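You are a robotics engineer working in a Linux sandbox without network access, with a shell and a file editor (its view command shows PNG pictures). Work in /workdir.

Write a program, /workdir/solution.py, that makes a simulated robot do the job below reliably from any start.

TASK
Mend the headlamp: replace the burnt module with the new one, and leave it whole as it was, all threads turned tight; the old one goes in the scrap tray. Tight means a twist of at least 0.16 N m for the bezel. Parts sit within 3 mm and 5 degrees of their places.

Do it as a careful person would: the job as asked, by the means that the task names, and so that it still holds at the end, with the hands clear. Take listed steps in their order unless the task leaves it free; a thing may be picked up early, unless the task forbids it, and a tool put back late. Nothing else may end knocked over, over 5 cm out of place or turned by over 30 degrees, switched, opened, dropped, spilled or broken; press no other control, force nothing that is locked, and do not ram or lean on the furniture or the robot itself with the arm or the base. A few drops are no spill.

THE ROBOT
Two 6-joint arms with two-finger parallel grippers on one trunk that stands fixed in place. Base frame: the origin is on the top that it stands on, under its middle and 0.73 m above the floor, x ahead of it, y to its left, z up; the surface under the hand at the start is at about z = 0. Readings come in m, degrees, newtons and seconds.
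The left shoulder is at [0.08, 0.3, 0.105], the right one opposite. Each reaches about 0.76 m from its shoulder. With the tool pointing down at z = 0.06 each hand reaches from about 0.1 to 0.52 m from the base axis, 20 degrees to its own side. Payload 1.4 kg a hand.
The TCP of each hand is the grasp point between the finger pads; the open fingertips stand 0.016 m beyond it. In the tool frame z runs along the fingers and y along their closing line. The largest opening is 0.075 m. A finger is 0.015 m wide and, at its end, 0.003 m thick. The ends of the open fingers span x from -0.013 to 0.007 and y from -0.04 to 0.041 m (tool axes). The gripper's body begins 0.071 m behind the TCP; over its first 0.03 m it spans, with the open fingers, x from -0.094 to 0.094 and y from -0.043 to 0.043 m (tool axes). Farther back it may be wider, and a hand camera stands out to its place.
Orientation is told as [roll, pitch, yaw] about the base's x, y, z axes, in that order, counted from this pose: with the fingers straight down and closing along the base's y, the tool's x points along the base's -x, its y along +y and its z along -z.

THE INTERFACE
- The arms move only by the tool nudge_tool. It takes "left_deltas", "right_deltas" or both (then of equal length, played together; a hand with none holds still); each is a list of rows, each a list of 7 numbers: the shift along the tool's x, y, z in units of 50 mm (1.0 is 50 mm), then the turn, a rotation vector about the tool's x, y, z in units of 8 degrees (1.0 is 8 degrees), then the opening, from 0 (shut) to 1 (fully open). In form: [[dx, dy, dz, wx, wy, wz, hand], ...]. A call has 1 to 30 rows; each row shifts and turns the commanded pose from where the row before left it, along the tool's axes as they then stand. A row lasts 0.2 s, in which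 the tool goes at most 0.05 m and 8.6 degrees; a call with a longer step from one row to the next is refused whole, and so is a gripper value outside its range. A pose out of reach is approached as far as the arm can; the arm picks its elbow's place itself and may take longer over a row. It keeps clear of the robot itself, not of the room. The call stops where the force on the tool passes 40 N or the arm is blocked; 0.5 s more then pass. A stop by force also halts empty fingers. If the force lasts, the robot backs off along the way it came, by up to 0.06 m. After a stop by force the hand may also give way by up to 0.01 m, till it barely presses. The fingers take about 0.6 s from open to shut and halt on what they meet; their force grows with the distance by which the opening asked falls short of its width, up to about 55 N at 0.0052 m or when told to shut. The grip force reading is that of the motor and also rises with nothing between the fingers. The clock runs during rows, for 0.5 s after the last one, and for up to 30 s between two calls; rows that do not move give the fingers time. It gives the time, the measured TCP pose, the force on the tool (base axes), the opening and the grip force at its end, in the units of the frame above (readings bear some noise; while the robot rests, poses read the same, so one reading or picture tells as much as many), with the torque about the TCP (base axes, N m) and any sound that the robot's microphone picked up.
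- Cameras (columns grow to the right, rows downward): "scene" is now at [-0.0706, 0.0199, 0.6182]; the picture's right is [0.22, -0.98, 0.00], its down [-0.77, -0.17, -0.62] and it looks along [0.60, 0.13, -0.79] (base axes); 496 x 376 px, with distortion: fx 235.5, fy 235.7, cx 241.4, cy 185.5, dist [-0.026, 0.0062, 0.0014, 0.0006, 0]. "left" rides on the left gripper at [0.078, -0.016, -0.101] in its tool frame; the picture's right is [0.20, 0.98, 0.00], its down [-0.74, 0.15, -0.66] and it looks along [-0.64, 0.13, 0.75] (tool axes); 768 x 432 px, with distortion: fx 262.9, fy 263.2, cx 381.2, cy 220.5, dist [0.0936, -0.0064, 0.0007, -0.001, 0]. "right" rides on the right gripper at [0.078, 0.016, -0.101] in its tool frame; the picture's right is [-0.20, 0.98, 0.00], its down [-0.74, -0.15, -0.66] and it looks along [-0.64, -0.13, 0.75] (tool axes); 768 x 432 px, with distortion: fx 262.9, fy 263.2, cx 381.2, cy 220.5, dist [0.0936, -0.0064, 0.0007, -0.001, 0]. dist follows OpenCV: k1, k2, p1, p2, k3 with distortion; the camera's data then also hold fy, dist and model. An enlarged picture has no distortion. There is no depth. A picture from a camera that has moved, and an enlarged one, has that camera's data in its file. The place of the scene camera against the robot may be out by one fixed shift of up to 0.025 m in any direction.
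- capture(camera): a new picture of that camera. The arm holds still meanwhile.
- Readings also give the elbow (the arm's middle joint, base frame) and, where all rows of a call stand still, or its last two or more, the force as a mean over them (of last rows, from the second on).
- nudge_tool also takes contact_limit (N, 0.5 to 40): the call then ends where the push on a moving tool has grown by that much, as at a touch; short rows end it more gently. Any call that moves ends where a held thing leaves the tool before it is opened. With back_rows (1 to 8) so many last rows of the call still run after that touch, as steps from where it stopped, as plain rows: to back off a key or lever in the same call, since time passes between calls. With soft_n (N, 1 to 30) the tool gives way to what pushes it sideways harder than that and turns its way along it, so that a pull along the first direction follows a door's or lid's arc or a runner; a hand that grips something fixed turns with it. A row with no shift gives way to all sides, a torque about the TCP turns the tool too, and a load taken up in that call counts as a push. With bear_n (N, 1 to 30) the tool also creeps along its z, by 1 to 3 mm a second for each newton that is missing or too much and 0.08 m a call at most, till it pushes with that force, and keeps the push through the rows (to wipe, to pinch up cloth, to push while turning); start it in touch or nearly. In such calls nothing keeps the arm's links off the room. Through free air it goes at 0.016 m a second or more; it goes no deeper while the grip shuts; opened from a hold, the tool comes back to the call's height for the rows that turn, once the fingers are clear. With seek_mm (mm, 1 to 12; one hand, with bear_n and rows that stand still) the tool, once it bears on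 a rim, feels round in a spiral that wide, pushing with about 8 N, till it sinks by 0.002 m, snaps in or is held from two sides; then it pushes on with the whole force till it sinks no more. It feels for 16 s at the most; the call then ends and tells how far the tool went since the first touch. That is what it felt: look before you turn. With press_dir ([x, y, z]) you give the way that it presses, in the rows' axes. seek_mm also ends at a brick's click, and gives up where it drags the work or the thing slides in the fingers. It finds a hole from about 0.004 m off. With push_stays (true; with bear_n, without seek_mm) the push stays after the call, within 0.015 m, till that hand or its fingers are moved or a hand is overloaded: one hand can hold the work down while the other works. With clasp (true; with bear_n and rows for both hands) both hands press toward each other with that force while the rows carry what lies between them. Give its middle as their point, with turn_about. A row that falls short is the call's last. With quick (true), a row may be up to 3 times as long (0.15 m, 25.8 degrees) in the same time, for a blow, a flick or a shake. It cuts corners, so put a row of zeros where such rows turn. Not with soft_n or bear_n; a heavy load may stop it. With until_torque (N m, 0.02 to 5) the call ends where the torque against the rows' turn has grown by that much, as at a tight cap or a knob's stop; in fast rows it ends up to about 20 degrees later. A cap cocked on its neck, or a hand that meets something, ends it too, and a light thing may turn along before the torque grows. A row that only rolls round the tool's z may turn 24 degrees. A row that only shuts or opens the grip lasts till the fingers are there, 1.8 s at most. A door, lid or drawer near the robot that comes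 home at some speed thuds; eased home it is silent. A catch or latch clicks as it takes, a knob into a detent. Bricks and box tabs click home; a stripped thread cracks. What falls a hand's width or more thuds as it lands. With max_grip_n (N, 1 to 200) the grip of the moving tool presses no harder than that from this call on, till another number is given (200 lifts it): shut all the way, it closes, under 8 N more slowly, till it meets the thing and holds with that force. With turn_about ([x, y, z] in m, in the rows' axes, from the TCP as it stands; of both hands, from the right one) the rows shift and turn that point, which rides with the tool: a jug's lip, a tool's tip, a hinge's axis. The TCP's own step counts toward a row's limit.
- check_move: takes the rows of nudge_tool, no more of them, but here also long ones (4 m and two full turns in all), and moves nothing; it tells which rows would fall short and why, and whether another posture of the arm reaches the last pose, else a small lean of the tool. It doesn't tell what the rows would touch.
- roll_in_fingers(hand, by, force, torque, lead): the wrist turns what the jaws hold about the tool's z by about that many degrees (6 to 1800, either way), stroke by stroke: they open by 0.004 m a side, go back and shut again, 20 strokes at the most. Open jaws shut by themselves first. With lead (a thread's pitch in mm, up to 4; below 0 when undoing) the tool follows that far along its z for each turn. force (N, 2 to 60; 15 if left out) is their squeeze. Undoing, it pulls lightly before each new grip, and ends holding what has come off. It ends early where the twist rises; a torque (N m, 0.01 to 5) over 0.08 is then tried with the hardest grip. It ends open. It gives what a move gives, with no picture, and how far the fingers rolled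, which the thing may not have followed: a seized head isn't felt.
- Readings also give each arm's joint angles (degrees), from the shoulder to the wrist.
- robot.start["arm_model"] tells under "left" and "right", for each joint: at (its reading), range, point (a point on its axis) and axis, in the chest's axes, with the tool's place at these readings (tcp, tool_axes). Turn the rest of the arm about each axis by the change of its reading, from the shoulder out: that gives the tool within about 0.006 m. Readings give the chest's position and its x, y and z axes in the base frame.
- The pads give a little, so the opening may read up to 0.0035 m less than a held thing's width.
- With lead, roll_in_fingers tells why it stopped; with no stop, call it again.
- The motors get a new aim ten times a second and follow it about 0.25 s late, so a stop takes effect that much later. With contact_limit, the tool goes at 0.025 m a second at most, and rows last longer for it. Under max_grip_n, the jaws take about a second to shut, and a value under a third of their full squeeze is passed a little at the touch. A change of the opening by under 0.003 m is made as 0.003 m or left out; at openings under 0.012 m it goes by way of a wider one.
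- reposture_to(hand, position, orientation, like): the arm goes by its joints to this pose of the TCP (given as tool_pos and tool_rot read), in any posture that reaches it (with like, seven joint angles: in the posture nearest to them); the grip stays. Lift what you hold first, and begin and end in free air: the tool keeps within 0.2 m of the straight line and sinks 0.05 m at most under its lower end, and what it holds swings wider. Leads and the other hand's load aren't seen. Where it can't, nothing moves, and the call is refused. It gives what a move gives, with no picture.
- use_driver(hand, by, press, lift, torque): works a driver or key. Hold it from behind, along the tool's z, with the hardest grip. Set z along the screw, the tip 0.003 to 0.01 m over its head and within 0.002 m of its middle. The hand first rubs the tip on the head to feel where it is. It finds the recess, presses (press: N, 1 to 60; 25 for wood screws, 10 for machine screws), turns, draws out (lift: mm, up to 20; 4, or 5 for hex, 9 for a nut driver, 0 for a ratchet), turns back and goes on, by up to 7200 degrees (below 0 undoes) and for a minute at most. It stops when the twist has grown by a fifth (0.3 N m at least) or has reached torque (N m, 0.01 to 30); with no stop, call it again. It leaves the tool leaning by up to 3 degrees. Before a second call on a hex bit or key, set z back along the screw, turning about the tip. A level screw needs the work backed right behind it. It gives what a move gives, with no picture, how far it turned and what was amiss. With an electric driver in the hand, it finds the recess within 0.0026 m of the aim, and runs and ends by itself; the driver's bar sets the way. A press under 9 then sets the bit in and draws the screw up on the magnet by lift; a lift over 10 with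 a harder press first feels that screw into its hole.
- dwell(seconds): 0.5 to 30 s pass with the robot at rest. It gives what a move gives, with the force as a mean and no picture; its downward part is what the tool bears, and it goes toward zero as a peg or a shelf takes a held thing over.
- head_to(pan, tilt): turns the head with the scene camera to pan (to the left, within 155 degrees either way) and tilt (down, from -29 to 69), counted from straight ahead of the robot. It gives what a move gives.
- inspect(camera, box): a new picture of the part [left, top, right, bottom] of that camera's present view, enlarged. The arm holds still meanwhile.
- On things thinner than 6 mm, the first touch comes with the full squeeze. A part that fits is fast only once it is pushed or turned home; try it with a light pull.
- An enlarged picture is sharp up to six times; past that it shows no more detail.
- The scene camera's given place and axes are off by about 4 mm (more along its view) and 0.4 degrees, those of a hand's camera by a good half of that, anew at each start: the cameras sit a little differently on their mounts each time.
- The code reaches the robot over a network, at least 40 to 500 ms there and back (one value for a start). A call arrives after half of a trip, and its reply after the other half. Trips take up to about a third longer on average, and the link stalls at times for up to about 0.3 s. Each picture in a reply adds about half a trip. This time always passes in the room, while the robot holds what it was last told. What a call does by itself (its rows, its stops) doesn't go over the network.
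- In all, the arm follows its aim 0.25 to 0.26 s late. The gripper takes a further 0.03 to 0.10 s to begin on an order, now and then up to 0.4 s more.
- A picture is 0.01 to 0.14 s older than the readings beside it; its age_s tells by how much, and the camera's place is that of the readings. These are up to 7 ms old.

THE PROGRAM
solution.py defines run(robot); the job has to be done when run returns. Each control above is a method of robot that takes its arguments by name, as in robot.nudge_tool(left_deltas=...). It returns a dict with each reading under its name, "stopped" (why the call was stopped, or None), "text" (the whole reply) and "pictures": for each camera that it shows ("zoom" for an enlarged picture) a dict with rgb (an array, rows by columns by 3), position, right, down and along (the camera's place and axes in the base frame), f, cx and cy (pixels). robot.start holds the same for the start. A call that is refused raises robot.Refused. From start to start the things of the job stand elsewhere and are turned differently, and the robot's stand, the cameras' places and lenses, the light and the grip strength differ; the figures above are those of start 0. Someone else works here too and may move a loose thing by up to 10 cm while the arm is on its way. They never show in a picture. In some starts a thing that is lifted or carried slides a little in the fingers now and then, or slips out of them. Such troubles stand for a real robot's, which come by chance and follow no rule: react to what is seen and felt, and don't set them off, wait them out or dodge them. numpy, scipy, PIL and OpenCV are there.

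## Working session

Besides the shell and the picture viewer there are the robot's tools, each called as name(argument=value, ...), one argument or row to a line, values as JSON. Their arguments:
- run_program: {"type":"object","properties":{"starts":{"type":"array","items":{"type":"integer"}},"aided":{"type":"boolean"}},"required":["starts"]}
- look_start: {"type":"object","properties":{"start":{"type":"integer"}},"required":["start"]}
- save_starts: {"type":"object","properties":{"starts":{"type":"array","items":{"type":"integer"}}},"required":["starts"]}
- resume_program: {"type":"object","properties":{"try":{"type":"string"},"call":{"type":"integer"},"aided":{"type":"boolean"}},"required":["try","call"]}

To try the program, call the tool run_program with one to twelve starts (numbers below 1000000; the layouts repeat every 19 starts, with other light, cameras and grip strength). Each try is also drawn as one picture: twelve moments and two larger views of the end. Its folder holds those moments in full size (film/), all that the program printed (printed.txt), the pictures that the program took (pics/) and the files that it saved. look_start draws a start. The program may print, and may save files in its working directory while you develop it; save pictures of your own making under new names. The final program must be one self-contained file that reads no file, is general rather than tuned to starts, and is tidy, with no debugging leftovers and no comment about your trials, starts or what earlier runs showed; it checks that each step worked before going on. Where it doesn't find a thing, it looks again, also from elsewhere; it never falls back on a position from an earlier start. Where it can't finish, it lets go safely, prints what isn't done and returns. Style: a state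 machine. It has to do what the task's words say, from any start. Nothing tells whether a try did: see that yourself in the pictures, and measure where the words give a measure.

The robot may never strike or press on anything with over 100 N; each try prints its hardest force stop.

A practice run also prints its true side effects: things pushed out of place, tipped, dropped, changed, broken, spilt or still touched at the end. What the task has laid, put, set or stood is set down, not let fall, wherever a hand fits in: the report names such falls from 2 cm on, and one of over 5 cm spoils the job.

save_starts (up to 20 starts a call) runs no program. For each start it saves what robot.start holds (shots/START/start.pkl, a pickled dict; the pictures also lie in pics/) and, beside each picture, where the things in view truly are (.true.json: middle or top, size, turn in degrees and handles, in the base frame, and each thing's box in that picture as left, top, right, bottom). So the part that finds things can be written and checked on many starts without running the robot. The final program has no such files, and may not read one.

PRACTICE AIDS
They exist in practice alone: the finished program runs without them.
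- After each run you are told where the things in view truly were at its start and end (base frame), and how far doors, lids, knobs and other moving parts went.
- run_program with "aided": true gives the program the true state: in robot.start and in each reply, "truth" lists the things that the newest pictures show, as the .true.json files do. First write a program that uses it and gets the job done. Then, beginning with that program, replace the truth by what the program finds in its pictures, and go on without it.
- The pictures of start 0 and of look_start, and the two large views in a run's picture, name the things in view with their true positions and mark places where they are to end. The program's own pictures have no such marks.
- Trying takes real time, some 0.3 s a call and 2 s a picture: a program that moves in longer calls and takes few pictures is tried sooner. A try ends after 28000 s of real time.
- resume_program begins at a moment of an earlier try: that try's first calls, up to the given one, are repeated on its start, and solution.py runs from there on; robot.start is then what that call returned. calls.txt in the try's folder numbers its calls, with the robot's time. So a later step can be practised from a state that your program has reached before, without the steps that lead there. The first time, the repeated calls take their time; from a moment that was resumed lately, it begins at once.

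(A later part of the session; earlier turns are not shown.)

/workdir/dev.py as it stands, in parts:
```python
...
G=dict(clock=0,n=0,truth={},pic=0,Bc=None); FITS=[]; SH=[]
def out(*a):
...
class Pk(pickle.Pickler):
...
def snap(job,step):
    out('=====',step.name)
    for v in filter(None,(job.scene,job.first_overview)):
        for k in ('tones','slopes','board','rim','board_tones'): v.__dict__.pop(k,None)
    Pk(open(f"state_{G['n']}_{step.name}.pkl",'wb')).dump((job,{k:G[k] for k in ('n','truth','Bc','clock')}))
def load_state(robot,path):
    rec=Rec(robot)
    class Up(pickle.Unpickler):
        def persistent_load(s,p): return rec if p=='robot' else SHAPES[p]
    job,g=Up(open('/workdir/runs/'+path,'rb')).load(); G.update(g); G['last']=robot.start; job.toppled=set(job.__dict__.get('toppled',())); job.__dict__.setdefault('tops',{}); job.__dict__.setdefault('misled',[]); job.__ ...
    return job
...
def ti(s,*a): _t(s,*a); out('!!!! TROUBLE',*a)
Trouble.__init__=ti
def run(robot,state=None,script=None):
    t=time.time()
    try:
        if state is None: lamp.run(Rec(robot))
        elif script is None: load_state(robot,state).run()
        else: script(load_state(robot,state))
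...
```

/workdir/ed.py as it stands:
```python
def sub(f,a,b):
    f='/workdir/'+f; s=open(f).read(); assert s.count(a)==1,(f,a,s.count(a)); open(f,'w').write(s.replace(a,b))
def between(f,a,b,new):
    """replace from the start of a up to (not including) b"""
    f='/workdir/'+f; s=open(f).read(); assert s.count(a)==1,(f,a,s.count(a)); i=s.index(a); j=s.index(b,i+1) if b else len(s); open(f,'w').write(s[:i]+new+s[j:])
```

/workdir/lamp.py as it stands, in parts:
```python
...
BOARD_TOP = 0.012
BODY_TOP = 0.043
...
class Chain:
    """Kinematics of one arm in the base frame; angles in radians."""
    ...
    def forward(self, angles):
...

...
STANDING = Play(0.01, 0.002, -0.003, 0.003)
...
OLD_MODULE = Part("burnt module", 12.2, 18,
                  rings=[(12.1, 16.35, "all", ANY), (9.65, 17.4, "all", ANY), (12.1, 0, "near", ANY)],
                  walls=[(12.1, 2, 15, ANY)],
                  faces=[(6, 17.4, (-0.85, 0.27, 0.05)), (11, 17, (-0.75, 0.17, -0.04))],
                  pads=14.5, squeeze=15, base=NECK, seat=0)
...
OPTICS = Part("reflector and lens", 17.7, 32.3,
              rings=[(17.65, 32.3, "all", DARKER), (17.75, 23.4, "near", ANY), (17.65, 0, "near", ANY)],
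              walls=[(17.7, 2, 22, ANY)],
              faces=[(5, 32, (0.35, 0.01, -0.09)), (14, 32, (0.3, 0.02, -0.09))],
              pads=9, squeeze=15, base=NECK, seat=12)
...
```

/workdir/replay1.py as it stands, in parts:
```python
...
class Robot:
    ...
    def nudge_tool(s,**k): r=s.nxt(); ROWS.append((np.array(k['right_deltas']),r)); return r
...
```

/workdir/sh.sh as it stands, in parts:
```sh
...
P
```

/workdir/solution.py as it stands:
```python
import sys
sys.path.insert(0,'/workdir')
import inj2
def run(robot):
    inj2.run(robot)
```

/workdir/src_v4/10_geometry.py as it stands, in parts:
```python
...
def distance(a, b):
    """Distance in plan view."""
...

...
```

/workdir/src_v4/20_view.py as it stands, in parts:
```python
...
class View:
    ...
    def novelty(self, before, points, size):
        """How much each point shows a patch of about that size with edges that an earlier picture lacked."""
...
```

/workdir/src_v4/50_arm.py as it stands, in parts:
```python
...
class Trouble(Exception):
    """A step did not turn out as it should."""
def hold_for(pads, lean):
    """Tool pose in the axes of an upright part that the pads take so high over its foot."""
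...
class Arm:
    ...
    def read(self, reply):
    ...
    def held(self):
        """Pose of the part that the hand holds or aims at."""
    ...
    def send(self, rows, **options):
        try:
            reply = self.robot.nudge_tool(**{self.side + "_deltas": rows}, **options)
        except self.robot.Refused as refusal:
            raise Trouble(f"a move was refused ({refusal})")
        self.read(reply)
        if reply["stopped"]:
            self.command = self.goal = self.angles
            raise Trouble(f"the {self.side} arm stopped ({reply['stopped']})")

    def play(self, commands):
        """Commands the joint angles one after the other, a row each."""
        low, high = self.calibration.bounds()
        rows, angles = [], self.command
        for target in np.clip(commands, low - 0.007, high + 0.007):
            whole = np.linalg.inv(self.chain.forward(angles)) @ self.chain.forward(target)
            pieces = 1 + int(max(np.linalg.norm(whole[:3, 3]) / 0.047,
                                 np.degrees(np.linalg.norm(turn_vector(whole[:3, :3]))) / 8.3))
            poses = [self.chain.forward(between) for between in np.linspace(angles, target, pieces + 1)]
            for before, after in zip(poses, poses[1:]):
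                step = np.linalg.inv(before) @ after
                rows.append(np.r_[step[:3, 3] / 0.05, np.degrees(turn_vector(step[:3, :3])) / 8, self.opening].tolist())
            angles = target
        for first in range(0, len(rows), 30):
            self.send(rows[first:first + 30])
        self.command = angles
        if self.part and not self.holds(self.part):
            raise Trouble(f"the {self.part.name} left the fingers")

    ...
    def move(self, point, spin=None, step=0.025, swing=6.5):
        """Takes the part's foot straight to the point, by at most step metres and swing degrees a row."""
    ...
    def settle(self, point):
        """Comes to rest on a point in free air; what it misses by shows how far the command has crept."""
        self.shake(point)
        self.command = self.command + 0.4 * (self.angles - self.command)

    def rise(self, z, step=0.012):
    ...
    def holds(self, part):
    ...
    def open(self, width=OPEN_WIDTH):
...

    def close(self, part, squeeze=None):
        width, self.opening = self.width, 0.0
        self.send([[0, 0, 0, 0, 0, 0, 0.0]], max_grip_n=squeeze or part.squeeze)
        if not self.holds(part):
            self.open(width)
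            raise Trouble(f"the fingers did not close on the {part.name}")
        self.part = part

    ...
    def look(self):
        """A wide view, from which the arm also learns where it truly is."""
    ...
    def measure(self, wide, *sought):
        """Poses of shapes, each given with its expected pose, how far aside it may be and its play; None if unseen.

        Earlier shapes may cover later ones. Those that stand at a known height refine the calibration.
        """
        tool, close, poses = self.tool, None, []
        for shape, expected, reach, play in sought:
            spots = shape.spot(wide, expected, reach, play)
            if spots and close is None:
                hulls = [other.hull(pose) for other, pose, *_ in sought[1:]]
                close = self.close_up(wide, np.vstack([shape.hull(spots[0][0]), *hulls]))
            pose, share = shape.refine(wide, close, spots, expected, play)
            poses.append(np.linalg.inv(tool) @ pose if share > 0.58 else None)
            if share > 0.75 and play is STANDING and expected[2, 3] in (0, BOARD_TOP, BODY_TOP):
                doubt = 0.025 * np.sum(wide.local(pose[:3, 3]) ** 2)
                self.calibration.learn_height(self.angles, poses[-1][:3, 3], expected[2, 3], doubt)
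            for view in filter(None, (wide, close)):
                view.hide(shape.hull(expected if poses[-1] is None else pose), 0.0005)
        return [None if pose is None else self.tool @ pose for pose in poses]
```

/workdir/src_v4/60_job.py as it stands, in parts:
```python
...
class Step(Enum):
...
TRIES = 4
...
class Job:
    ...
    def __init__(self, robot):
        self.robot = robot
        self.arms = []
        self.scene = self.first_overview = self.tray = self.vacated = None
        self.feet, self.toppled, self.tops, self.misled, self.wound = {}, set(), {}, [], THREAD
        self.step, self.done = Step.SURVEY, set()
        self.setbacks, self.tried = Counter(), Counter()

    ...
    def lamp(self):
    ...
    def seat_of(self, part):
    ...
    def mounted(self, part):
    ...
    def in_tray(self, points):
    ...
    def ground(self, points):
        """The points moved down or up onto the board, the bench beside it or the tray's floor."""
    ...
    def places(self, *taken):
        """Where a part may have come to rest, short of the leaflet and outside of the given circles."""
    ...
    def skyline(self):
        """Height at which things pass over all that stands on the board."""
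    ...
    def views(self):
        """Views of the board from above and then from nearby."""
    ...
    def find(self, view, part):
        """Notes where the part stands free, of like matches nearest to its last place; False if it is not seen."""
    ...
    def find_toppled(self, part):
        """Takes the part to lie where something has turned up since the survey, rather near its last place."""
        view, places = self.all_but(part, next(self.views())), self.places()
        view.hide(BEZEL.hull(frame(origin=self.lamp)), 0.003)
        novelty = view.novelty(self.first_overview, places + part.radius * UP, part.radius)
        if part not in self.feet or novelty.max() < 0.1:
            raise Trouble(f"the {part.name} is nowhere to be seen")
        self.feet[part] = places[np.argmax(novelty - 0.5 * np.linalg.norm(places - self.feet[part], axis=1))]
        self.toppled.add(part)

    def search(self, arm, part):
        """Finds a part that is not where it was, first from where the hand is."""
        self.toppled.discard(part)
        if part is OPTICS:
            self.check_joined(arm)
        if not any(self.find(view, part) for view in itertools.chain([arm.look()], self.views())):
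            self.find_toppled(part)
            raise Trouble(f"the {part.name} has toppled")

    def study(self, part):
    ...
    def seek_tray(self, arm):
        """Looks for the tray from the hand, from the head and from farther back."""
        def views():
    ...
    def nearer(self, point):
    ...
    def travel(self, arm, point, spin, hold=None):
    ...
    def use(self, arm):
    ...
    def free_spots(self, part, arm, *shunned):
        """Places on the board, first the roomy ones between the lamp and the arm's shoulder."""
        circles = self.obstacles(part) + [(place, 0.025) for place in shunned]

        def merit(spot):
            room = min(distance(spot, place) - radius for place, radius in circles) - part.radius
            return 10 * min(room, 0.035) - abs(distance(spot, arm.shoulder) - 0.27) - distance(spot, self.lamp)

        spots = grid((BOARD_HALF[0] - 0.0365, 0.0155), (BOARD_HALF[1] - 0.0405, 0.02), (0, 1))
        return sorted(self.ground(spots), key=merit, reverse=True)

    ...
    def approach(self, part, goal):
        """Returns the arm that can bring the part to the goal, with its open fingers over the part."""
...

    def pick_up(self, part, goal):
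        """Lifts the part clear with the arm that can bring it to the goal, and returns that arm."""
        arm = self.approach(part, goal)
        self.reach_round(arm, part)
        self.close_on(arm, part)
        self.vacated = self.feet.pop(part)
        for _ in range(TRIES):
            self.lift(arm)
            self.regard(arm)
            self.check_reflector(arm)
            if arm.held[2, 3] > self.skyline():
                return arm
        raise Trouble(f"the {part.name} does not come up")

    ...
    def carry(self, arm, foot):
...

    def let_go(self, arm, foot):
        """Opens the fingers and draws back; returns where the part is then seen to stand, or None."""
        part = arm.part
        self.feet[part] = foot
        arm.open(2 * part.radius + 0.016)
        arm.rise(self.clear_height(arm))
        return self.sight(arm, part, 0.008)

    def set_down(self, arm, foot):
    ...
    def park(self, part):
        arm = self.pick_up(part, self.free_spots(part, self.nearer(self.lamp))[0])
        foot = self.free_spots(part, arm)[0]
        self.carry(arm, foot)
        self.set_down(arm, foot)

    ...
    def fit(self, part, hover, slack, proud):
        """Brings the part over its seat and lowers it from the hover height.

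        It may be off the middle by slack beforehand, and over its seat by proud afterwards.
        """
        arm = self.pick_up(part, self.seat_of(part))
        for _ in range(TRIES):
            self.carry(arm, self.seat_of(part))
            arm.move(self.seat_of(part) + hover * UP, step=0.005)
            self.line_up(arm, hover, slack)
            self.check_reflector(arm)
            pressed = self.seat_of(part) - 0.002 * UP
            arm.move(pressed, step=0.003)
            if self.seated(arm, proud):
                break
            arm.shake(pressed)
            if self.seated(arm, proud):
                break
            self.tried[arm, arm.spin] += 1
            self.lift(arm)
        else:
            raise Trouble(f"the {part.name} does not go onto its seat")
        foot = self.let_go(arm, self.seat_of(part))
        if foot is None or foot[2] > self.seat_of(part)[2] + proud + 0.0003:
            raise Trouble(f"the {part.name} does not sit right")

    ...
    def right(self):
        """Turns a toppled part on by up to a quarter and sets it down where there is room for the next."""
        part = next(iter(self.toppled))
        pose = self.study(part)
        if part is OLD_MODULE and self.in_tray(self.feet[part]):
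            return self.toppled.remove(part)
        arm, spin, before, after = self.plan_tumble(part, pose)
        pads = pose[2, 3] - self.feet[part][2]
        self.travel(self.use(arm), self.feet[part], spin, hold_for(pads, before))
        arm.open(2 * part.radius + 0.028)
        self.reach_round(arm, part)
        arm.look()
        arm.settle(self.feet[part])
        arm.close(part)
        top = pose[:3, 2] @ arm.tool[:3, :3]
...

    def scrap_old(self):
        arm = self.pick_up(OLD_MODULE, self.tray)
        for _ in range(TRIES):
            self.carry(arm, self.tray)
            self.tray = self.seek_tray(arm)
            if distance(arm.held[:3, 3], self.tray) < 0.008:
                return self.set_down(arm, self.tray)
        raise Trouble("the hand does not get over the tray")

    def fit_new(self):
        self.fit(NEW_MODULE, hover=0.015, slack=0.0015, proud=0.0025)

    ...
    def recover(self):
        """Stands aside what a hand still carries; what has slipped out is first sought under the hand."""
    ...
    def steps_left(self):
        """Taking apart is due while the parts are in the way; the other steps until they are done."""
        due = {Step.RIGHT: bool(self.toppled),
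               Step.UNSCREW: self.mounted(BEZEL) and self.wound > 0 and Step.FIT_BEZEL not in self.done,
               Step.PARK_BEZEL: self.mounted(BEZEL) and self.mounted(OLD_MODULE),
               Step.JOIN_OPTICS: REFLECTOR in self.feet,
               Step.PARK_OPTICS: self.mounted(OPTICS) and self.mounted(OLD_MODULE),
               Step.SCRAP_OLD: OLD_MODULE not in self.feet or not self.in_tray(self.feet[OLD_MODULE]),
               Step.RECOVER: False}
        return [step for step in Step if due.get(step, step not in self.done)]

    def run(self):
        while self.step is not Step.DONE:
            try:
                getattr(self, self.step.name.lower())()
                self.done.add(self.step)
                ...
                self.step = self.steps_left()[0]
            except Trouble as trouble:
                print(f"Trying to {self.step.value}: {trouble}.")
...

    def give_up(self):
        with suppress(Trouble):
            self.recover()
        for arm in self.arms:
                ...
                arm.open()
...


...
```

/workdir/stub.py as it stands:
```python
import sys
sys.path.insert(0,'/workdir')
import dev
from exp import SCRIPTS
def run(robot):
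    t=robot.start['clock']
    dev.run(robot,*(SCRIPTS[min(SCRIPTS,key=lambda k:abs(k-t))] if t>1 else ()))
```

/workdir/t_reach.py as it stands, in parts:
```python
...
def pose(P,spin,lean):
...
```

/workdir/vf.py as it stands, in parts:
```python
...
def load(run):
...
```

```bash
cd /workdir && cat > /tmp/e1.py <<'P'
from ed import *
A='src/50_arm.py'; J='src/60_job.py'
between(A,"        try:\n            reply = self.robot.nudge_tool","    def play(self",'''        reply = self.robot.nudge_tool(**{self.side + "_deltas": rows}, **options)
        self.read(reply)
        if reply["stopped"] or "out of reach" in reply["text"]:
            self.command = self.goal = self.angles
            raise Trouble(f"the {self.side} arm stopped ({reply['stopped'] or 'out of reach'})")

''')
sub(A,'''Those that stand at a known height refine the calibration.''','''Those that stand at a known height must be seen at it,
        and then refine the calibration.''')
between(A,"            poses.append(np.linalg.inv(tool)","                doubt = 0.025",'''            level = play is STANDING and expected[2, 3] in (0, BOARD_TOP, BODY_TOP)
            seen = share > 0.58 and not (level and abs(pose[2, 3] - expected[2, 3]) > 0.0035)
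            poses.append(np.linalg.inv(tool) @ pose if seen else None)
            if seen and level and share > 0.75:
''')
sub(A,"expected if poses[-1] is None else pose","pose if seen else expected")
sub(J,'''        return sorted(self.ground(spots), key=merit, reverse=True)''','''        spots = spots[np.linalg.norm((spots - arm.shoulder)[:, :2], axis=1) > 0.21]
        return sorted(self.ground(spots), key=merit, reverse=True)''')
sub(J,'''    def pick_up(self, part, goal):
        """Lifts the part clear with the arm that can bring it to the goal, and returns that arm."""
        arm = self.approach(part, goal)
''','''    def pick_up(self, arm, part):
        """Lifts the part clear, from under the open fingers."""
''')
sub(J,'''            if arm.held[2, 3] > self.skyline():
                return arm
''','''            if arm.held[2, 3] > self.skyline():
                return
''')
sub(J,'''        arm = self.pick_up(part, self.free_spots(part, self.nearer(self.lamp))[0])
''','''        arm = self.approach(part, self.free_spots(part, self.nearer(self.lamp))[0])
        self.pick_up(arm, part)
''')
sub(J,'''        arm = self.pick_up(part, self.seat_of(part))
''','''        arm = self.approach(part, self.seat_of(part))
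        self.pick_up(arm, part)
''')
between(J,"    def scrap_old(self):","    def fit_new(self)",'''    def scrap_old(self):
        arm = self.approach(OLD_MODULE, self.tray)
        if not self.in_tray(self.feet[OLD_MODULE]):
            self.pick_up(arm, OLD_MODULE)
            self.carry_to_tray(arm)
            self.set_down(arm, self.tray)
        if not self.in_tray(self.feet[OLD_MODULE]):
            raise Trouble("the burnt module is not in the tray")

''')
sub(J,'''    def let_go(self, arm, foot):''','''    def carry_to_tray(self, arm):
        for _ in range(TRIES):
            self.carry(arm, self.tray)
            self.tray = self.seek_tray(arm)
            if distance(arm.held[:3, 3], self.tray) < 0.008:
                return
        raise Trouble("the hand does not get over the tray")

    def let_go(self, arm, foot):''')
sub(J,'''            return self.toppled.remove(part)
''','''            self.done.add(Step.SCRAP_OLD)
            return self.toppled.remove(part)
''')
sub(J,'''               Step.SCRAP_OLD: OLD_MODULE not in self.feet or not self.in_tray(self.feet[OLD_MODULE]),
''','')
sub(J,"            except Trouble as trouble:","            except self.mishaps as trouble:")
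sub(J,'''        with suppress(Trouble):
            self.recover()''','''        with suppress(*self.mishaps):
            self.recover()''')
sub(J,"            with suppress(Trouble):","            with suppress(*self.mishaps):")
sub(J,'''        self.robot = robot
        self.arms = []
''','''        self.robot, self.arms = robot, []
        self.mishaps = (Trouble, robot.Refused, LookupError, ValueError, cv2.error)
''')
sub(J,'''        """Takes the part to lie where something has turned up since the survey, rather near its last place."""
''','''        """Takes the part to lie where something has turned up since the survey, rather near its last place.

        A module that is not found there may be stuck aslant in the neck.
        """
''')
sub(J,'''        if part not in self.feet or novelty.max() < 0.1:
            raise Trouble(f"the {part.name} is nowhere to be seen")
        self.feet[part] = places[np.argmax(novelty - 0.5 * np.linalg.norm(places - self.feet[part], axis=1))]
''','''        if part not in self.feet or novelty.max() < 0.1:
            raise Trouble(f"the {part.name} is nowhere to be seen")
        self.feet[part] = places[np.argmax(novelty - 0.5 * np.linalg.norm(places - self.feet[part], axis=1))]
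        if part.sinks and len(self.misled) == 1:
            self.feet[part] = self.ground(self.lamp)
''')
P
PYTHONPATH=. python3 /tmp/e1.py && python3 build.py && python3 -c "import lamp" && grep -n "misled" src/60_job.py; grep -n "Trouble(\|\.mishaps" dev.py; sed -n 445,452p runs/043_start254/calls.txt; ls runs/043_start254/*.pkl | tr '\n' ' '
```

```text
44:    lifted from, misled where a part was sought in vain, and wound by how many degrees the bezel may still be
52:        self.feet, self.toppled, self.tops, self.misled, self.wound = {}, set(), {}, [], THREAD
83:        for middle, radius in [*taken, *((place, 0.02) for place in self.misled)]:
148:        if part.sinks and len(self.misled) == 1:
172:            self.misled.append(foot)
217:        self.misled.clear()
684:                    self.misled.clear()
445 893.4 s nudge_tool
446 893.8 s capture
447 894.6 s inspect
448 896.5 s nudge_tool
449 900.2 s nudge_tool
450 901.6 s nudge_tool
451 905.8 s nudge_tool
452 906.9 s nudge_tool
runs/043_start254/fits.pkl runs/043_start254/shakes.pkl runs/043_start254/state_0_SURVEY.pkl runs/043_start254/state_126_PARK_OPTICS.pkl runs/043_start254/state_169_RECOVER.pkl runs/043_start254/state_170_JOIN_OPTICS.pkl runs/043_start254/state_23_UNSCREW.pkl runs/043_start254/state_268_RECOVER.pkl runs/043_start254/state_277_JOIN_OPTICS.pkl runs/043_start254/state_322_RECOVER.pkl runs/043_start254/state_322_RIGHT.pkl runs/043_start254/state_365_RECOVER.pkl runs/043_start254/state_365_RIGHT.pkl runs/043_start254/state_390_JOIN_OPTICS.pkl runs/043_start254/state_429_SCRAP_OLD.pkl runs/043_start254/state_449_RECOVER.pkl runs/043_start254/state_450_SCRAP_OLD.pkl runs/043_start254/state_472_RECOVER.pkl runs/043_start254/state_472_RIGHT.pkl runs/043_start254/state_498_RECOVER.pkl runs/043_start254/state_498_RIGHT.pkl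 runs/043_start254/state_524_RECOVER.pkl runs/043_start254/state_524_RIGHT.pkl runs/043_start254/state_550_RECOVER.pkl runs/043_start254/state_550_RIGHT.pkl runs/043_start254/state_567_RECOVER.pkl runs/043_start254/state_568_RIGHT.pkl runs/043_start254/state_595_RECOVER.pkl runs/043_start254/state_595_RIGHT.pkl runs/043_start254/state_611_RECOVER.pkl runs/043_start254/state_612_RIGHT.pkl runs/043_start254/state_638_RECOVER.pkl runs/043_start254/state_638_RIGHT.pkl runs/043_start254/state_654_RECOVER.pkl runs/043_start254/state_88_PARK_BEZEL.pkl 
```

```bash
cd /workdir && ls runs/043_start260/*.pkl | tr '\n' ' '; grep -E "^(559|19[0-9]|18[0-9]) " runs/043_start255/calls.txt | tail -1; cat runs/043_start260/calls.txt | sed -n 186,196p; tail -5 exp.py
```

```text
runs/043_start260/fits.pkl runs/043_start260/shakes.pkl runs/043_start260/state_0_SURVEY.pkl runs/043_start260/state_121_PARK_OPTICS.pkl runs/043_start260/state_163_RECOVER.pkl runs/043_start260/state_164_JOIN_OPTICS.pkl runs/043_start260/state_185_RECOVER.pkl runs/043_start260/state_185_RIGHT.pkl runs/043_start260/state_215_JOIN_OPTICS.pkl runs/043_start260/state_22_UNSCREW.pkl runs/043_start260/state_258_RECOVER.pkl runs/043_start260/state_259_JOIN_OPTICS.pkl runs/043_start260/state_316_JOIN_OPTICS.pkl runs/043_start260/state_316_RECOVER.pkl runs/043_start260/state_348_RECOVER.pkl runs/043_start260/state_348_RIGHT.pkl runs/043_start260/state_374_RECOVER.pkl runs/043_start260/state_374_RIGHT.pkl runs/043_start260/state_391_RECOVER.pkl runs/043_start260/state_392_RIGHT.pkl runs/043_start260/state_411_RECOVER.pkl runs/043_start260/state_412_RIGHT.pkl runs/043_start260/state_440_RECOVER.pkl runs/043_start260/state_440_RIGHT.pkl runs/043_start260/state_456_RECOVER.pkl runs/043_start260/state_457_RIGHT.pkl runs/043_start260/state_474_RECOVER.pkl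 runs/043_start260/state_475_RIGHT.pkl runs/043_start260/state_491_RECOVER.pkl runs/043_start260/state_492_RIGHT.pkl runs/043_start260/state_518_RECOVER.pkl runs/043_start260/state_518_RIGHT.pkl runs/043_start260/state_534_RECOVER.pkl runs/043_start260/state_87_PARK_BEZEL.pkl 559 1088.9 s nudge_tool
186 292.4 s nudge_tool
187 292.6 s capture
188 295.4 s nudge_tool
189 295.6 s capture
190 298.3 s nudge_tool
191 298.4 s capture
192 301.2 s nudge_tool
193 301.3 s capture
194 319.5 s nudge_tool
195 320.4 s nudge_tool
196 321.2 s nudge_tool
    job.approach(part,job.feet[part]); job.toppled.add(part); Job.study=fake
    try: job.right()
    except Trouble: job.tops.clear(); job.step=Step.RECOVER
    job.tops.clear(); lamp.SETBACKS=3; job.run()
SCRIPTS[296]=('032_start219/state_190_FIT_OPTICS.pkl',s219b)
```

```bash
cd /workdir && sed -n 185p runs/043_start260/calls.txt && cp exp.py exp_old.py && cat > exp.py <<'P'
from dev import *
def until(step):
    def script(job):
        setattr(job,'mishaps',(Trouble,job.robot.Refused,LookupError,ValueError,cv2.error))
        class Stop(BaseException): pass
        def stop(): raise Stop
        setattr(job,step,stop)
        try: job.run()
        except Stop: out('REACHED',step); print('reached',step)
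    return script
SCRIPTS={902:('043_start254/state_450_SCRAP_OLD.pkl',until('fit_new')),
 1089:('043_start255/state_559_RECOVER.pkl',until('fit_new')),
 287:('043_start260/state_185_RIGHT.pkl',until('scrap_old'))}
P
python3 - <<'P'
import sys; sys.path.insert(0,'/workdir')
from ed import *
sub('dev.py',"job.__dict__.setdefault('first_overview',None)","job.__dict__.setdefault('first_overview',None); job.mishaps=(Trouble,robot.Refused,LookupError,ValueError,cv2.error)")
sub('dev.py',"    Pk(open(f\"state_{G['n']}_{step.name}.pkl\",'wb')).dump((job,{k:G[k] for k in ('n','truth','Bc','clock')}))","    keep={k:job.__dict__.pop(k) for k in list(job.__dict__) if k=='mishaps' or callable(job.__dict__[k]) and k!='robot'}\n    Pk(open(f\"state_{G['n']}_{step.name}.pkl\",'wb')).dump((job,{k:G[k] for k in ('n','truth','Bc','clock')})); job.__dict__.update(keep)")
sub('dev.py',"Trouble.__init__=ti","""Trouble.__init__=ti
import builtins
def pr(*a):
    if sys.exc_info()[0] not in (None,Trouble): out(traceback.format_exc())
    builtins.print(*a)
lamp.print=pr""")
P
cp stub.py solution.py
```

```text
185 288.9 s inspect
```

resume_program(
  try="043_start254",
  call=450,
  aided=true,
)

```text
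start 254: the program ran to its end; ended at 1467 s after 212 calls; force stops 1, the hardest at 40 N; side effects: none; picture: runs/044_start254/film.png
truly, at the start (base frame, m): new module middle [0.428, -0.112, 0.023], turned 96.0 degrees; lens middle [0.32, 0.0, 0.08], turned -90.0 degrees; bezel middle [0.32, 0.0, 0.067], turned -90.0 degrees; scrap tray top [0.415, 0.185, 0.016], turned -90.0 degrees; scrap tray middle [0.415, 0.185, 0.022], turned -90.0 degrees; headlamp board middle [0.365, 0.0, 0.012], turned -90.0 degrees; headlamp body middle [0.319, 0.0, 0.031], turned -90.0 degrees; headlamp leaflet middle [0.633, 0.0, 0.133], turned -90.0 degrees
truly, at the end (base frame, m): new module middle [0.428, -0.112, 0.023], turned 96.0 degrees; reflector middle [0.242, 0.198, 0.024], turned -145.0 degrees; lens middle [0.242, 0.199, 0.037], turned -131.0 degrees; bezel middle [0.241, -0.082, 0.036], turned 29.0 degrees; burnt module middle [0.319, 0.001, 0.055], turned -141.0 degrees; scrap tray top [0.415, 0.185, 0.016], turned -90.0 degrees; scrap tray middle [0.415, 0.185, 0.022], turned -90.0 degrees; headlamp body middle [0.319, 0.0, 0.031], turned -90.0 degrees; headlamp board middle [0.365, 0.0, 0.012], turned -90.0 degrees
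Trying to put the burnt module in the scrap tray: the burnt module has toppled.
Trying to stand up what has toppled: the burnt module has toppled.
Trying to stand up what has toppled: the fingers did not close on the burnt module.
Trying to stand up what has toppled: the burnt module has toppled.
Trying to stand up what has toppled: the fingers did not close on the burnt module.
Trying to stand up what has toppled: the burnt module left the fingers.
Trying to put the burnt module in the scrap tray: the left arm stopped (stopped in row 3 (left hand): the force on the tool passed its limit at 40 N (the readings are from after the stop); the commanded pose is now the measured one).
Trying to put the burnt module in the scrap tray: the burnt module has toppled.
Trying to stand up what has toppled: the fingers did not close on the burnt module.
Trying to stand up what has toppled: the fingers did not close on the burnt module.
Trying to stand up what has toppled: the fingers did not close on the burnt module.
Not done: stand up what has toppled; put the burnt module in the scrap tray; put in the new module; put back the reflector and lens; put back the bezel; screw the bezel tight; draw the hands clear.
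```

```bash
cd /workdir; ./sh.sh 044_start254 470 640 | grep -v "nospot\|  find .*None" | cut -c1-150 | awk '/TRUTH|TROUBLE|=====|PLAN|tumble|fit |find|close|shake/' | head -70
```

```text
[470 944s] find burnt module 470 None
[472 950s] find toppled burnt module ('array', array([300.5, 139.5, 12.0]))
[472 950s] !!!! TROUBLE the burnt module has toppled
[472 950s] ===== RECOVER
[472 950s] ===== RIGHT
[480 966s] tumble locate burnt module [316.1 143.1 27.6] [-4.1 99.9 2.2] share 0.42
[481 966s] find burnt module 481 None
[483 988s] find burnt module 483 None
[485 992s] find burnt module 485 None
[487 996s] find burnt module 487 None
[489 1001s] find burnt module 489 None
[492 1009s] find burnt module 492 None
[494 1013s] find burnt module 494 None
[496 1018s] find burnt module 496 None
[498 1025s] find toppled burnt module ('array', array([320.1, -0.4, 12.0]))
[498 1025s] !!!! TROUBLE the burnt module has toppled
[498 1025s] ===== RECOVER
[498 1025s] ===== RIGHT
[506 1044s] tumble locate burnt module [332.8 16.3 42.7] [85.6 2.2 51.6] share 0.57
[506 1044s] PLAN burnt module left tumble [-49.2 33.0 -33.0] top [-85.6 -2.2 -51.6] at [332.8 16.3 42.7]
[511 1070s] TRUTH burnt module [320.0 0.0 41.0] tilt 25 yaw -85.0
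[513 1074s] TRUTH burnt module [320.0 -1.0 41.0] tilt 25 yaw -86.0
[513 1074s] shake l foot [335.0 13.5 24.7] tilt 1.8 spin -49 err [ 1.3 -1.9 12.6] F [-1.7, 2.6, 2.7] tw -0.02 w 0.0518
[514 1078s] TRUTH burnt module [319.0 2.0 40.0] tilt 49 yaw -35.0
[514 1078s] TRUTH headlamp body [318.0 1.0 12.0] tilt 0 yaw -90.0
[515 1080s] TRUTH burnt module [318.0 -2.0 38.0] tilt 64 yaw -17.0
[515 1080s] !!!! TROUBLE the fingers did not close on the burnt module
[515 1080s] ===== RECOVER
[516 1081s] ===== RIGHT
[525 1096s] tumble locate burnt module [336.3 15.8 33.8] [97.0 4.1 24.0] share 0.49
[526 1096s] find burnt module 526 None
[529 1118s] find burnt module 529 None
[531 1122s] find burnt module 531 None
[533 1126s] find burnt module 533 None
[535 1131s] find burnt module 535 None
[538 1139s] find burnt module 538 None
[540 1143s] find burnt module 540 None
[542 1148s] find burnt module 542 None
[544 1155s] find toppled burnt module ('array', array([310.5, 31.5, 12.0]))
[544 1155s] !!!! TROUBLE the burnt module has toppled
[544 1155s] ===== RECOVER
[544 1155s] ===== RIGHT
[552 1171s] tumble locate burnt module [310.4 24.4 30.5] [-1.9 99.9 -3.7] share 0.53
[552 1171s] PLAN burnt module left tumble [ 39.4 33.0 -33.0] top [-1.9 99.9 -3.7] at [310.4 24.4 30.5]
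[556 1190s] TRUTH burnt module [320.0 -4.0 38.0] tilt 64 yaw -17.0
[556 1190s] TRUTH headlamp body [320.0 -1.0 12.0] tilt 0 yaw -90.0
[558 1194s] shake l foot [311.1 21.2 28.8] tilt 1.7 spin 39 err [ 0.2 -2.5 16.7] F [-1.9, 2.5, 10.0] tw 0.13 w 0.0518
[559 1196s] TRUTH burnt module [320.0 -4.0 38.0] tilt 63 yaw -18.0
[559 1196s] TRUTH headlamp body [319.0 -1.0 12.0] tilt 0 yaw -90.0
[560 1198s] TRUTH headlamp body [320.0 -1.0 12.0] tilt 0 yaw -90.0
[560 1198s] !!!! TROUBLE the fingers did not close on the burnt module
[560 1198s] ===== RECOVER
[561 1200s] ===== RIGHT
[570 1216s] tumble locate burnt module [306.2 11.0 31.1] [93.7 -3.6 34.7] share 0.54
[570 1216s] PLAN burnt module left tumble [-49.1 0.0 33.0] top [93.7 -3.6 34.7] at [306.2 11.0 31.1]
[574 1238s] TRUTH burnt module [320.0 -3.0 38.0] tilt 64 yaw -18.0
[576 1242s] TRUTH burnt module [320.0 -4.0 38.0] tilt 64 yaw -18.0
[576 1242s] shake l foot [303.5 10.6 33.9] tilt 1.9 spin -49 err [-2.7 0.6 21.9] F [-0.9, 3.1, 11.9] tw 0.05 w 0.0518
[577 1248s] TRUTH bezel [241.0 -83.0 12.0] tilt 0 yaw 29.0
[577 1248s] TRUTH burnt module [321.0 -1.0 39.0] tilt 82 yaw -26.0
[577 1248s] close l foot [302.4 3.8 33.9] tilt 3.2 spin -49 err [-3.7 -5.5 21.9] F [-1.3, 1.6, 11.2] tw 0.02 w 0.0237 9.1
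[578 1250s] TRUTH burnt module [322.0 -2.0 59.0] tilt 79 yaw -41.0
[578 1250s] TRUTH headlamp body [320.0 0.0 12.0] tilt 0 yaw -90.0
[578 1250s] !!!! TROUBLE the burnt module left the fingers
[578 1250s] ===== RECOVER
[579 1252s] TRUTH burnt module [321.0 0.0 39.0] tilt 39 yaw -76.0
[579 1252s] TRUTH headlamp body [319.0 0.0 12.0] tilt 0 yaw -90.0
[579 1252s] ===== SCRAP_OLD
[579 1252s] PLAN burnt module left lean 0 30
[580 1254s] !!!! TROUBLE the left arm stopped (stopped in row 3 (left hand): the force on the tool passed its limit at 40 N (the readings are from aft
```

```bash
cd /workdir && cat > /tmp/e2.py <<'P'
from ed import *
A='src/50_arm.py'; J='src/60_job.py'
sub(J,'''rather near its last place.

        A module that is not found there may be stuck aslant in the neck.
        """
''','''rather near its last place."""
''')
sub(J,'''        if part.sinks and len(self.misled) == 1:
            self.feet[part] = self.ground(self.lamp)
''','')
sub(J,'''        if not any(self.find(view, part) for view in itertools.chain([arm.look()], self.views())):
            self.find_toppled(part)
            raise Trouble(f"the {part.name} has toppled")
''','''        if any(self.find(view, part) for view in itertools.chain([arm.look()], self.views())):
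            return
        if part.sinks and not self.mounted(OPTICS) and self.feel_in_neck(part):
            return
        self.find_toppled(part)
        raise Trouble(f"the {part.name} has toppled")
''')
sub(J,'''    def search(self, arm, part):''','''    def feel_in_neck(self, part):
        """Pinches over the neck from two sides, which sets straight a module stuck aslant; False if none is there."""
        seat = self.seat_of(part)
        arm = self.use(self.nearer(seat))
        for spin in (60, -30):
            self.travel(arm, seat, spin, hold_for(part.pads + 0.002, 0))
            arm.open()
            arm.move(seat, step=0.008)
            width = arm.shut(part.squeeze)
            arm.open()
            if width < part.radius:
                return False
        self.feet[part] = seat
        return True

    def search(self, arm, part):''')
between(A,"    def close(self, part, squeeze=None):","        if not self.holds(part):\n            self.open(width)",'''    def shut(self, squeeze):
        self.opening = 0.0
        self.send([[0, 0, 0, 0, 0, 0, 0.0]], max_grip_n=squeeze)
        return self.width

    def close(self, part, squeeze=None):
        width = self.width
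        self.shut(squeeze or part.squeeze)
''')
sub(A,'''        self.command = self.command + 0.4 * (self.angles - self.command)
''','''        miss = np.linalg.norm((self.chain.forward(self.angles) - self.chain.forward(self.command))[:3, 3])
        self.command = self.command + 0.001 / max(miss, 0.0025) * (self.angles - self.command)
''')
P
PYTHONPATH=. python3 /tmp/e2.py && python3 build.py && python3 - <<'P'
import lamp,glob,pickle,numpy as np
st=pickle.load(open('shots/0/start.pkl','rb')); C={s:lamp.Chain(st,s) for s in('left','right')}
M=[]
for f in glob.glob('runs/041_*/shakes.pkl'):
    for n,side,held,goal,ang,cmd in pickle.load(open(f,'rb')):
        M.append(1000*np.linalg.norm((C[side].forward(ang)-C[side].forward(cmd))[:3,3]))
print(len(M),np.percentile(M,[10,50,90,97,99,100]).round(1))
P
```

```text
381 [0.6 1.3 2.2 3.  3.7 5.2]
```

```bash
cd /workdir && python3 - <<'P'
from ed import *
sub('src/50_arm.py','''        """Comes to rest on a point in free air; what it misses by shows how far the command has crept."""''','''        """Comes to rest on a point; a small miss shows how far the command has crept, a large one is a touch."""''')
P
python3 build.py
```

```text
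(no output)
```

resume_program(
  try="043_start254",
  call=450,
  aided=true,
)

```text
start 254: the program ran to its end; ended at 1021 s after 66 calls; force stops 0; side effects: none; picture: runs/045_start254/film.png
truly, at the start (base frame, m): new module middle [0.428, -0.112, 0.023], turned 96.0 degrees; lens middle [0.32, 0.0, 0.08], turned -90.0 degrees; bezel middle [0.32, 0.0, 0.067], turned -90.0 degrees; scrap tray top [0.415, 0.185, 0.016], turned -90.0 degrees; scrap tray middle [0.415, 0.185, 0.022], turned -90.0 degrees; headlamp board middle [0.365, 0.0, 0.012], turned -90.0 degrees; headlamp body middle [0.319, 0.0, 0.031], turned -90.0 degrees; headlamp leaflet middle [0.633, 0.0, 0.133], turned -90.0 degrees
truly, at the end (base frame, m): new module middle [0.428, -0.112, 0.023], turned 96.0 degrees; reflector middle [0.242, 0.198, 0.024], turned -145.0 degrees; lens middle [0.242, 0.199, 0.037], turned -131.0 degrees; bezel middle [0.241, -0.082, 0.036], turned 29.0 degrees; burnt module middle [0.416, 0.185, 0.027], turned -25.0 degrees; scrap tray top [0.415, 0.185, 0.016], turned -90.0 degrees; scrap tray middle [0.415, 0.185, 0.022], turned -90.0 degrees; headlamp board middle [0.365, 0.0, 0.012], turned -90.0 degrees; headlamp body middle [0.319, 0.0, 0.031], turned -90.0 degrees; headlamp leaflet middle [0.633, 0.0, 0.133], turned -90.0 degrees
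reached fit_new
```

```bash
cd /workdir; ./sh.sh 045_start254 470 640 | grep -v "nospot\|  find .*None" | cut -c1-150 | awk '/TRUTH|TROUBLE|=====|PLAN|tumble|fit |find|close|open|shake/' | head -50
```

```text
[470 944s] find burnt module 470 None
[472 951s] open r foot [321.0 2.3 62.1] tilt 0.5 spin 60 err [0.8 2.4 0.8] F [-1.5, -0.9, -0.8] tw 0.03 w 0.0751 0.2
[474 957s] TRUTH burnt module [320.0 0.0 41.0] tilt 24 yaw -88.0
[475 958s] TRUTH burnt module [320.0 0.0 41.0] tilt 23 yaw -88.0
[475 958s] open r foot [318.8 1.3 40.8] tilt 0.1 spin 60 err [-1.3 1.7 -2.2] F [0.4, 0.2, 1.3] tw 0.0 w 0.0751 0.0
[478 964s] open r foot [320.3 1.3 59.6] tilt 0.2 spin -30 err [ 0.2 1.8 -1.7] F [1.3, 1.6, 1.0] tw -0.01 w 0.0751 0.1
[480 970s] TRUTH burnt module [321.0 0.0 43.0] tilt 1 yaw -88.0
[481 972s] TRUTH burnt module [321.0 0.0 43.0] tilt 0 yaw -88.0
[481 972s] open r foot [319.3 -0.6 39.1] tilt 0.4 spin -30 err [-0.6 -0.1 -4.0] F [-0.7, 0.6, -1.7] tw -0.02 w 0.0751 0.0
[481 972s] PLAN burnt module left lean 0 30
[485 983s] open l foot [316.2 0.2 66.4] tilt 0.5 spin 30 err [-3.8 0.9 2.9] F [-1.4, 2.7, -1.6] tw 0.02 w 0.0522 0.1
[487 983s] fit neck's side [319.8 -0.5 42.7] tilt [ 0.2 -0.1] share 1.00
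[489 983s] fit burnt module [320.6 -1.0 42.6] tilt [-0.1 -0.0] share 0.96
[492 992s] shake l foot [318.8 0.5 45.4] tilt 0.4 spin 30 err [-1.8 1.5 2.8] F [1.4, -1.8, 0.2] tw 0.0 w 0.0522
[494 992s] fit neck's side [320.1 -0.1 43.0] tilt [ 0.3 -0.1] share 1.00
[496 992s] fit burnt module [320.8 -0.5 43.1] tilt [ 0.1 -0.1] share 0.98
[497 998s] shake l foot [319.9 -0.9 43.9] tilt 0.3 spin 30 err [-0.9 -0.2 0.9] F [-0.4, 0.8, -0.7] tw -0.01 w 0.0522
[499 998s] fit neck's side [320.0 -0.3 42.9] tilt [ 0.3 -0.1] share 1.00
[501 998s] fit burnt module [320.8 -0.5 43.1] tilt [ 0.1 -0.1] share 0.94
[502 1004s] close l foot [320.5 -1.7 44.3] tilt 0.6 spin 30 err [-0.7 -0.6 1.1] F [1.0, -0.7, -0.3] tw -0.01 w 0.0229 13.9
[503 1006s] TRUTH burnt module [320.0 1.0 74.0] tilt 0 yaw -88.0
[504 1006s] TRUTH burnt module [320.0 0.0 74.0] tilt 0 yaw -88.0
[505 1006s] fit burnt module [320.6 -0.8 73.8] tilt [0.1 0.1] share 0.92
[506 1010s] TRUTH burnt module [415.0 187.0 75.0] tilt 0 yaw -25.0
[507 1010s] find_tray 507 [417.8 185.3 16.0]
[508 1012s] TRUTH burnt module [416.0 187.0 31.0] tilt 0 yaw -25.0
[510 1012s] fit burnt module [417.5 187.4 30.5] tilt [-0.5 0.3] share 0.99
[511 1015s] TRUTH burnt module [416.0 185.0 22.0] tilt 1 yaw -25.0
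[512 1017s] TRUTH burnt module [416.0 185.0 17.0] tilt 0 yaw -25.0
[513 1018s] TRUTH burnt module [416.0 185.0 16.0] tilt 0 yaw -25.0
[513 1018s] open l foot [416.5 185.7 15.2] tilt 0.3 spin 0 err [-1.4 0.5 0.8] F [0.4, -0.4, 1.1] tw -0.01 w 0.0407 0.1
[516 1020s] fit burnt module [416.3 185.2 16.0] tilt [-0.3 -0.0] share 0.94
```

```bash
cd /workdir && rm -rf src_v4 && cp -r src src_v4
```

```text
(no output)
```

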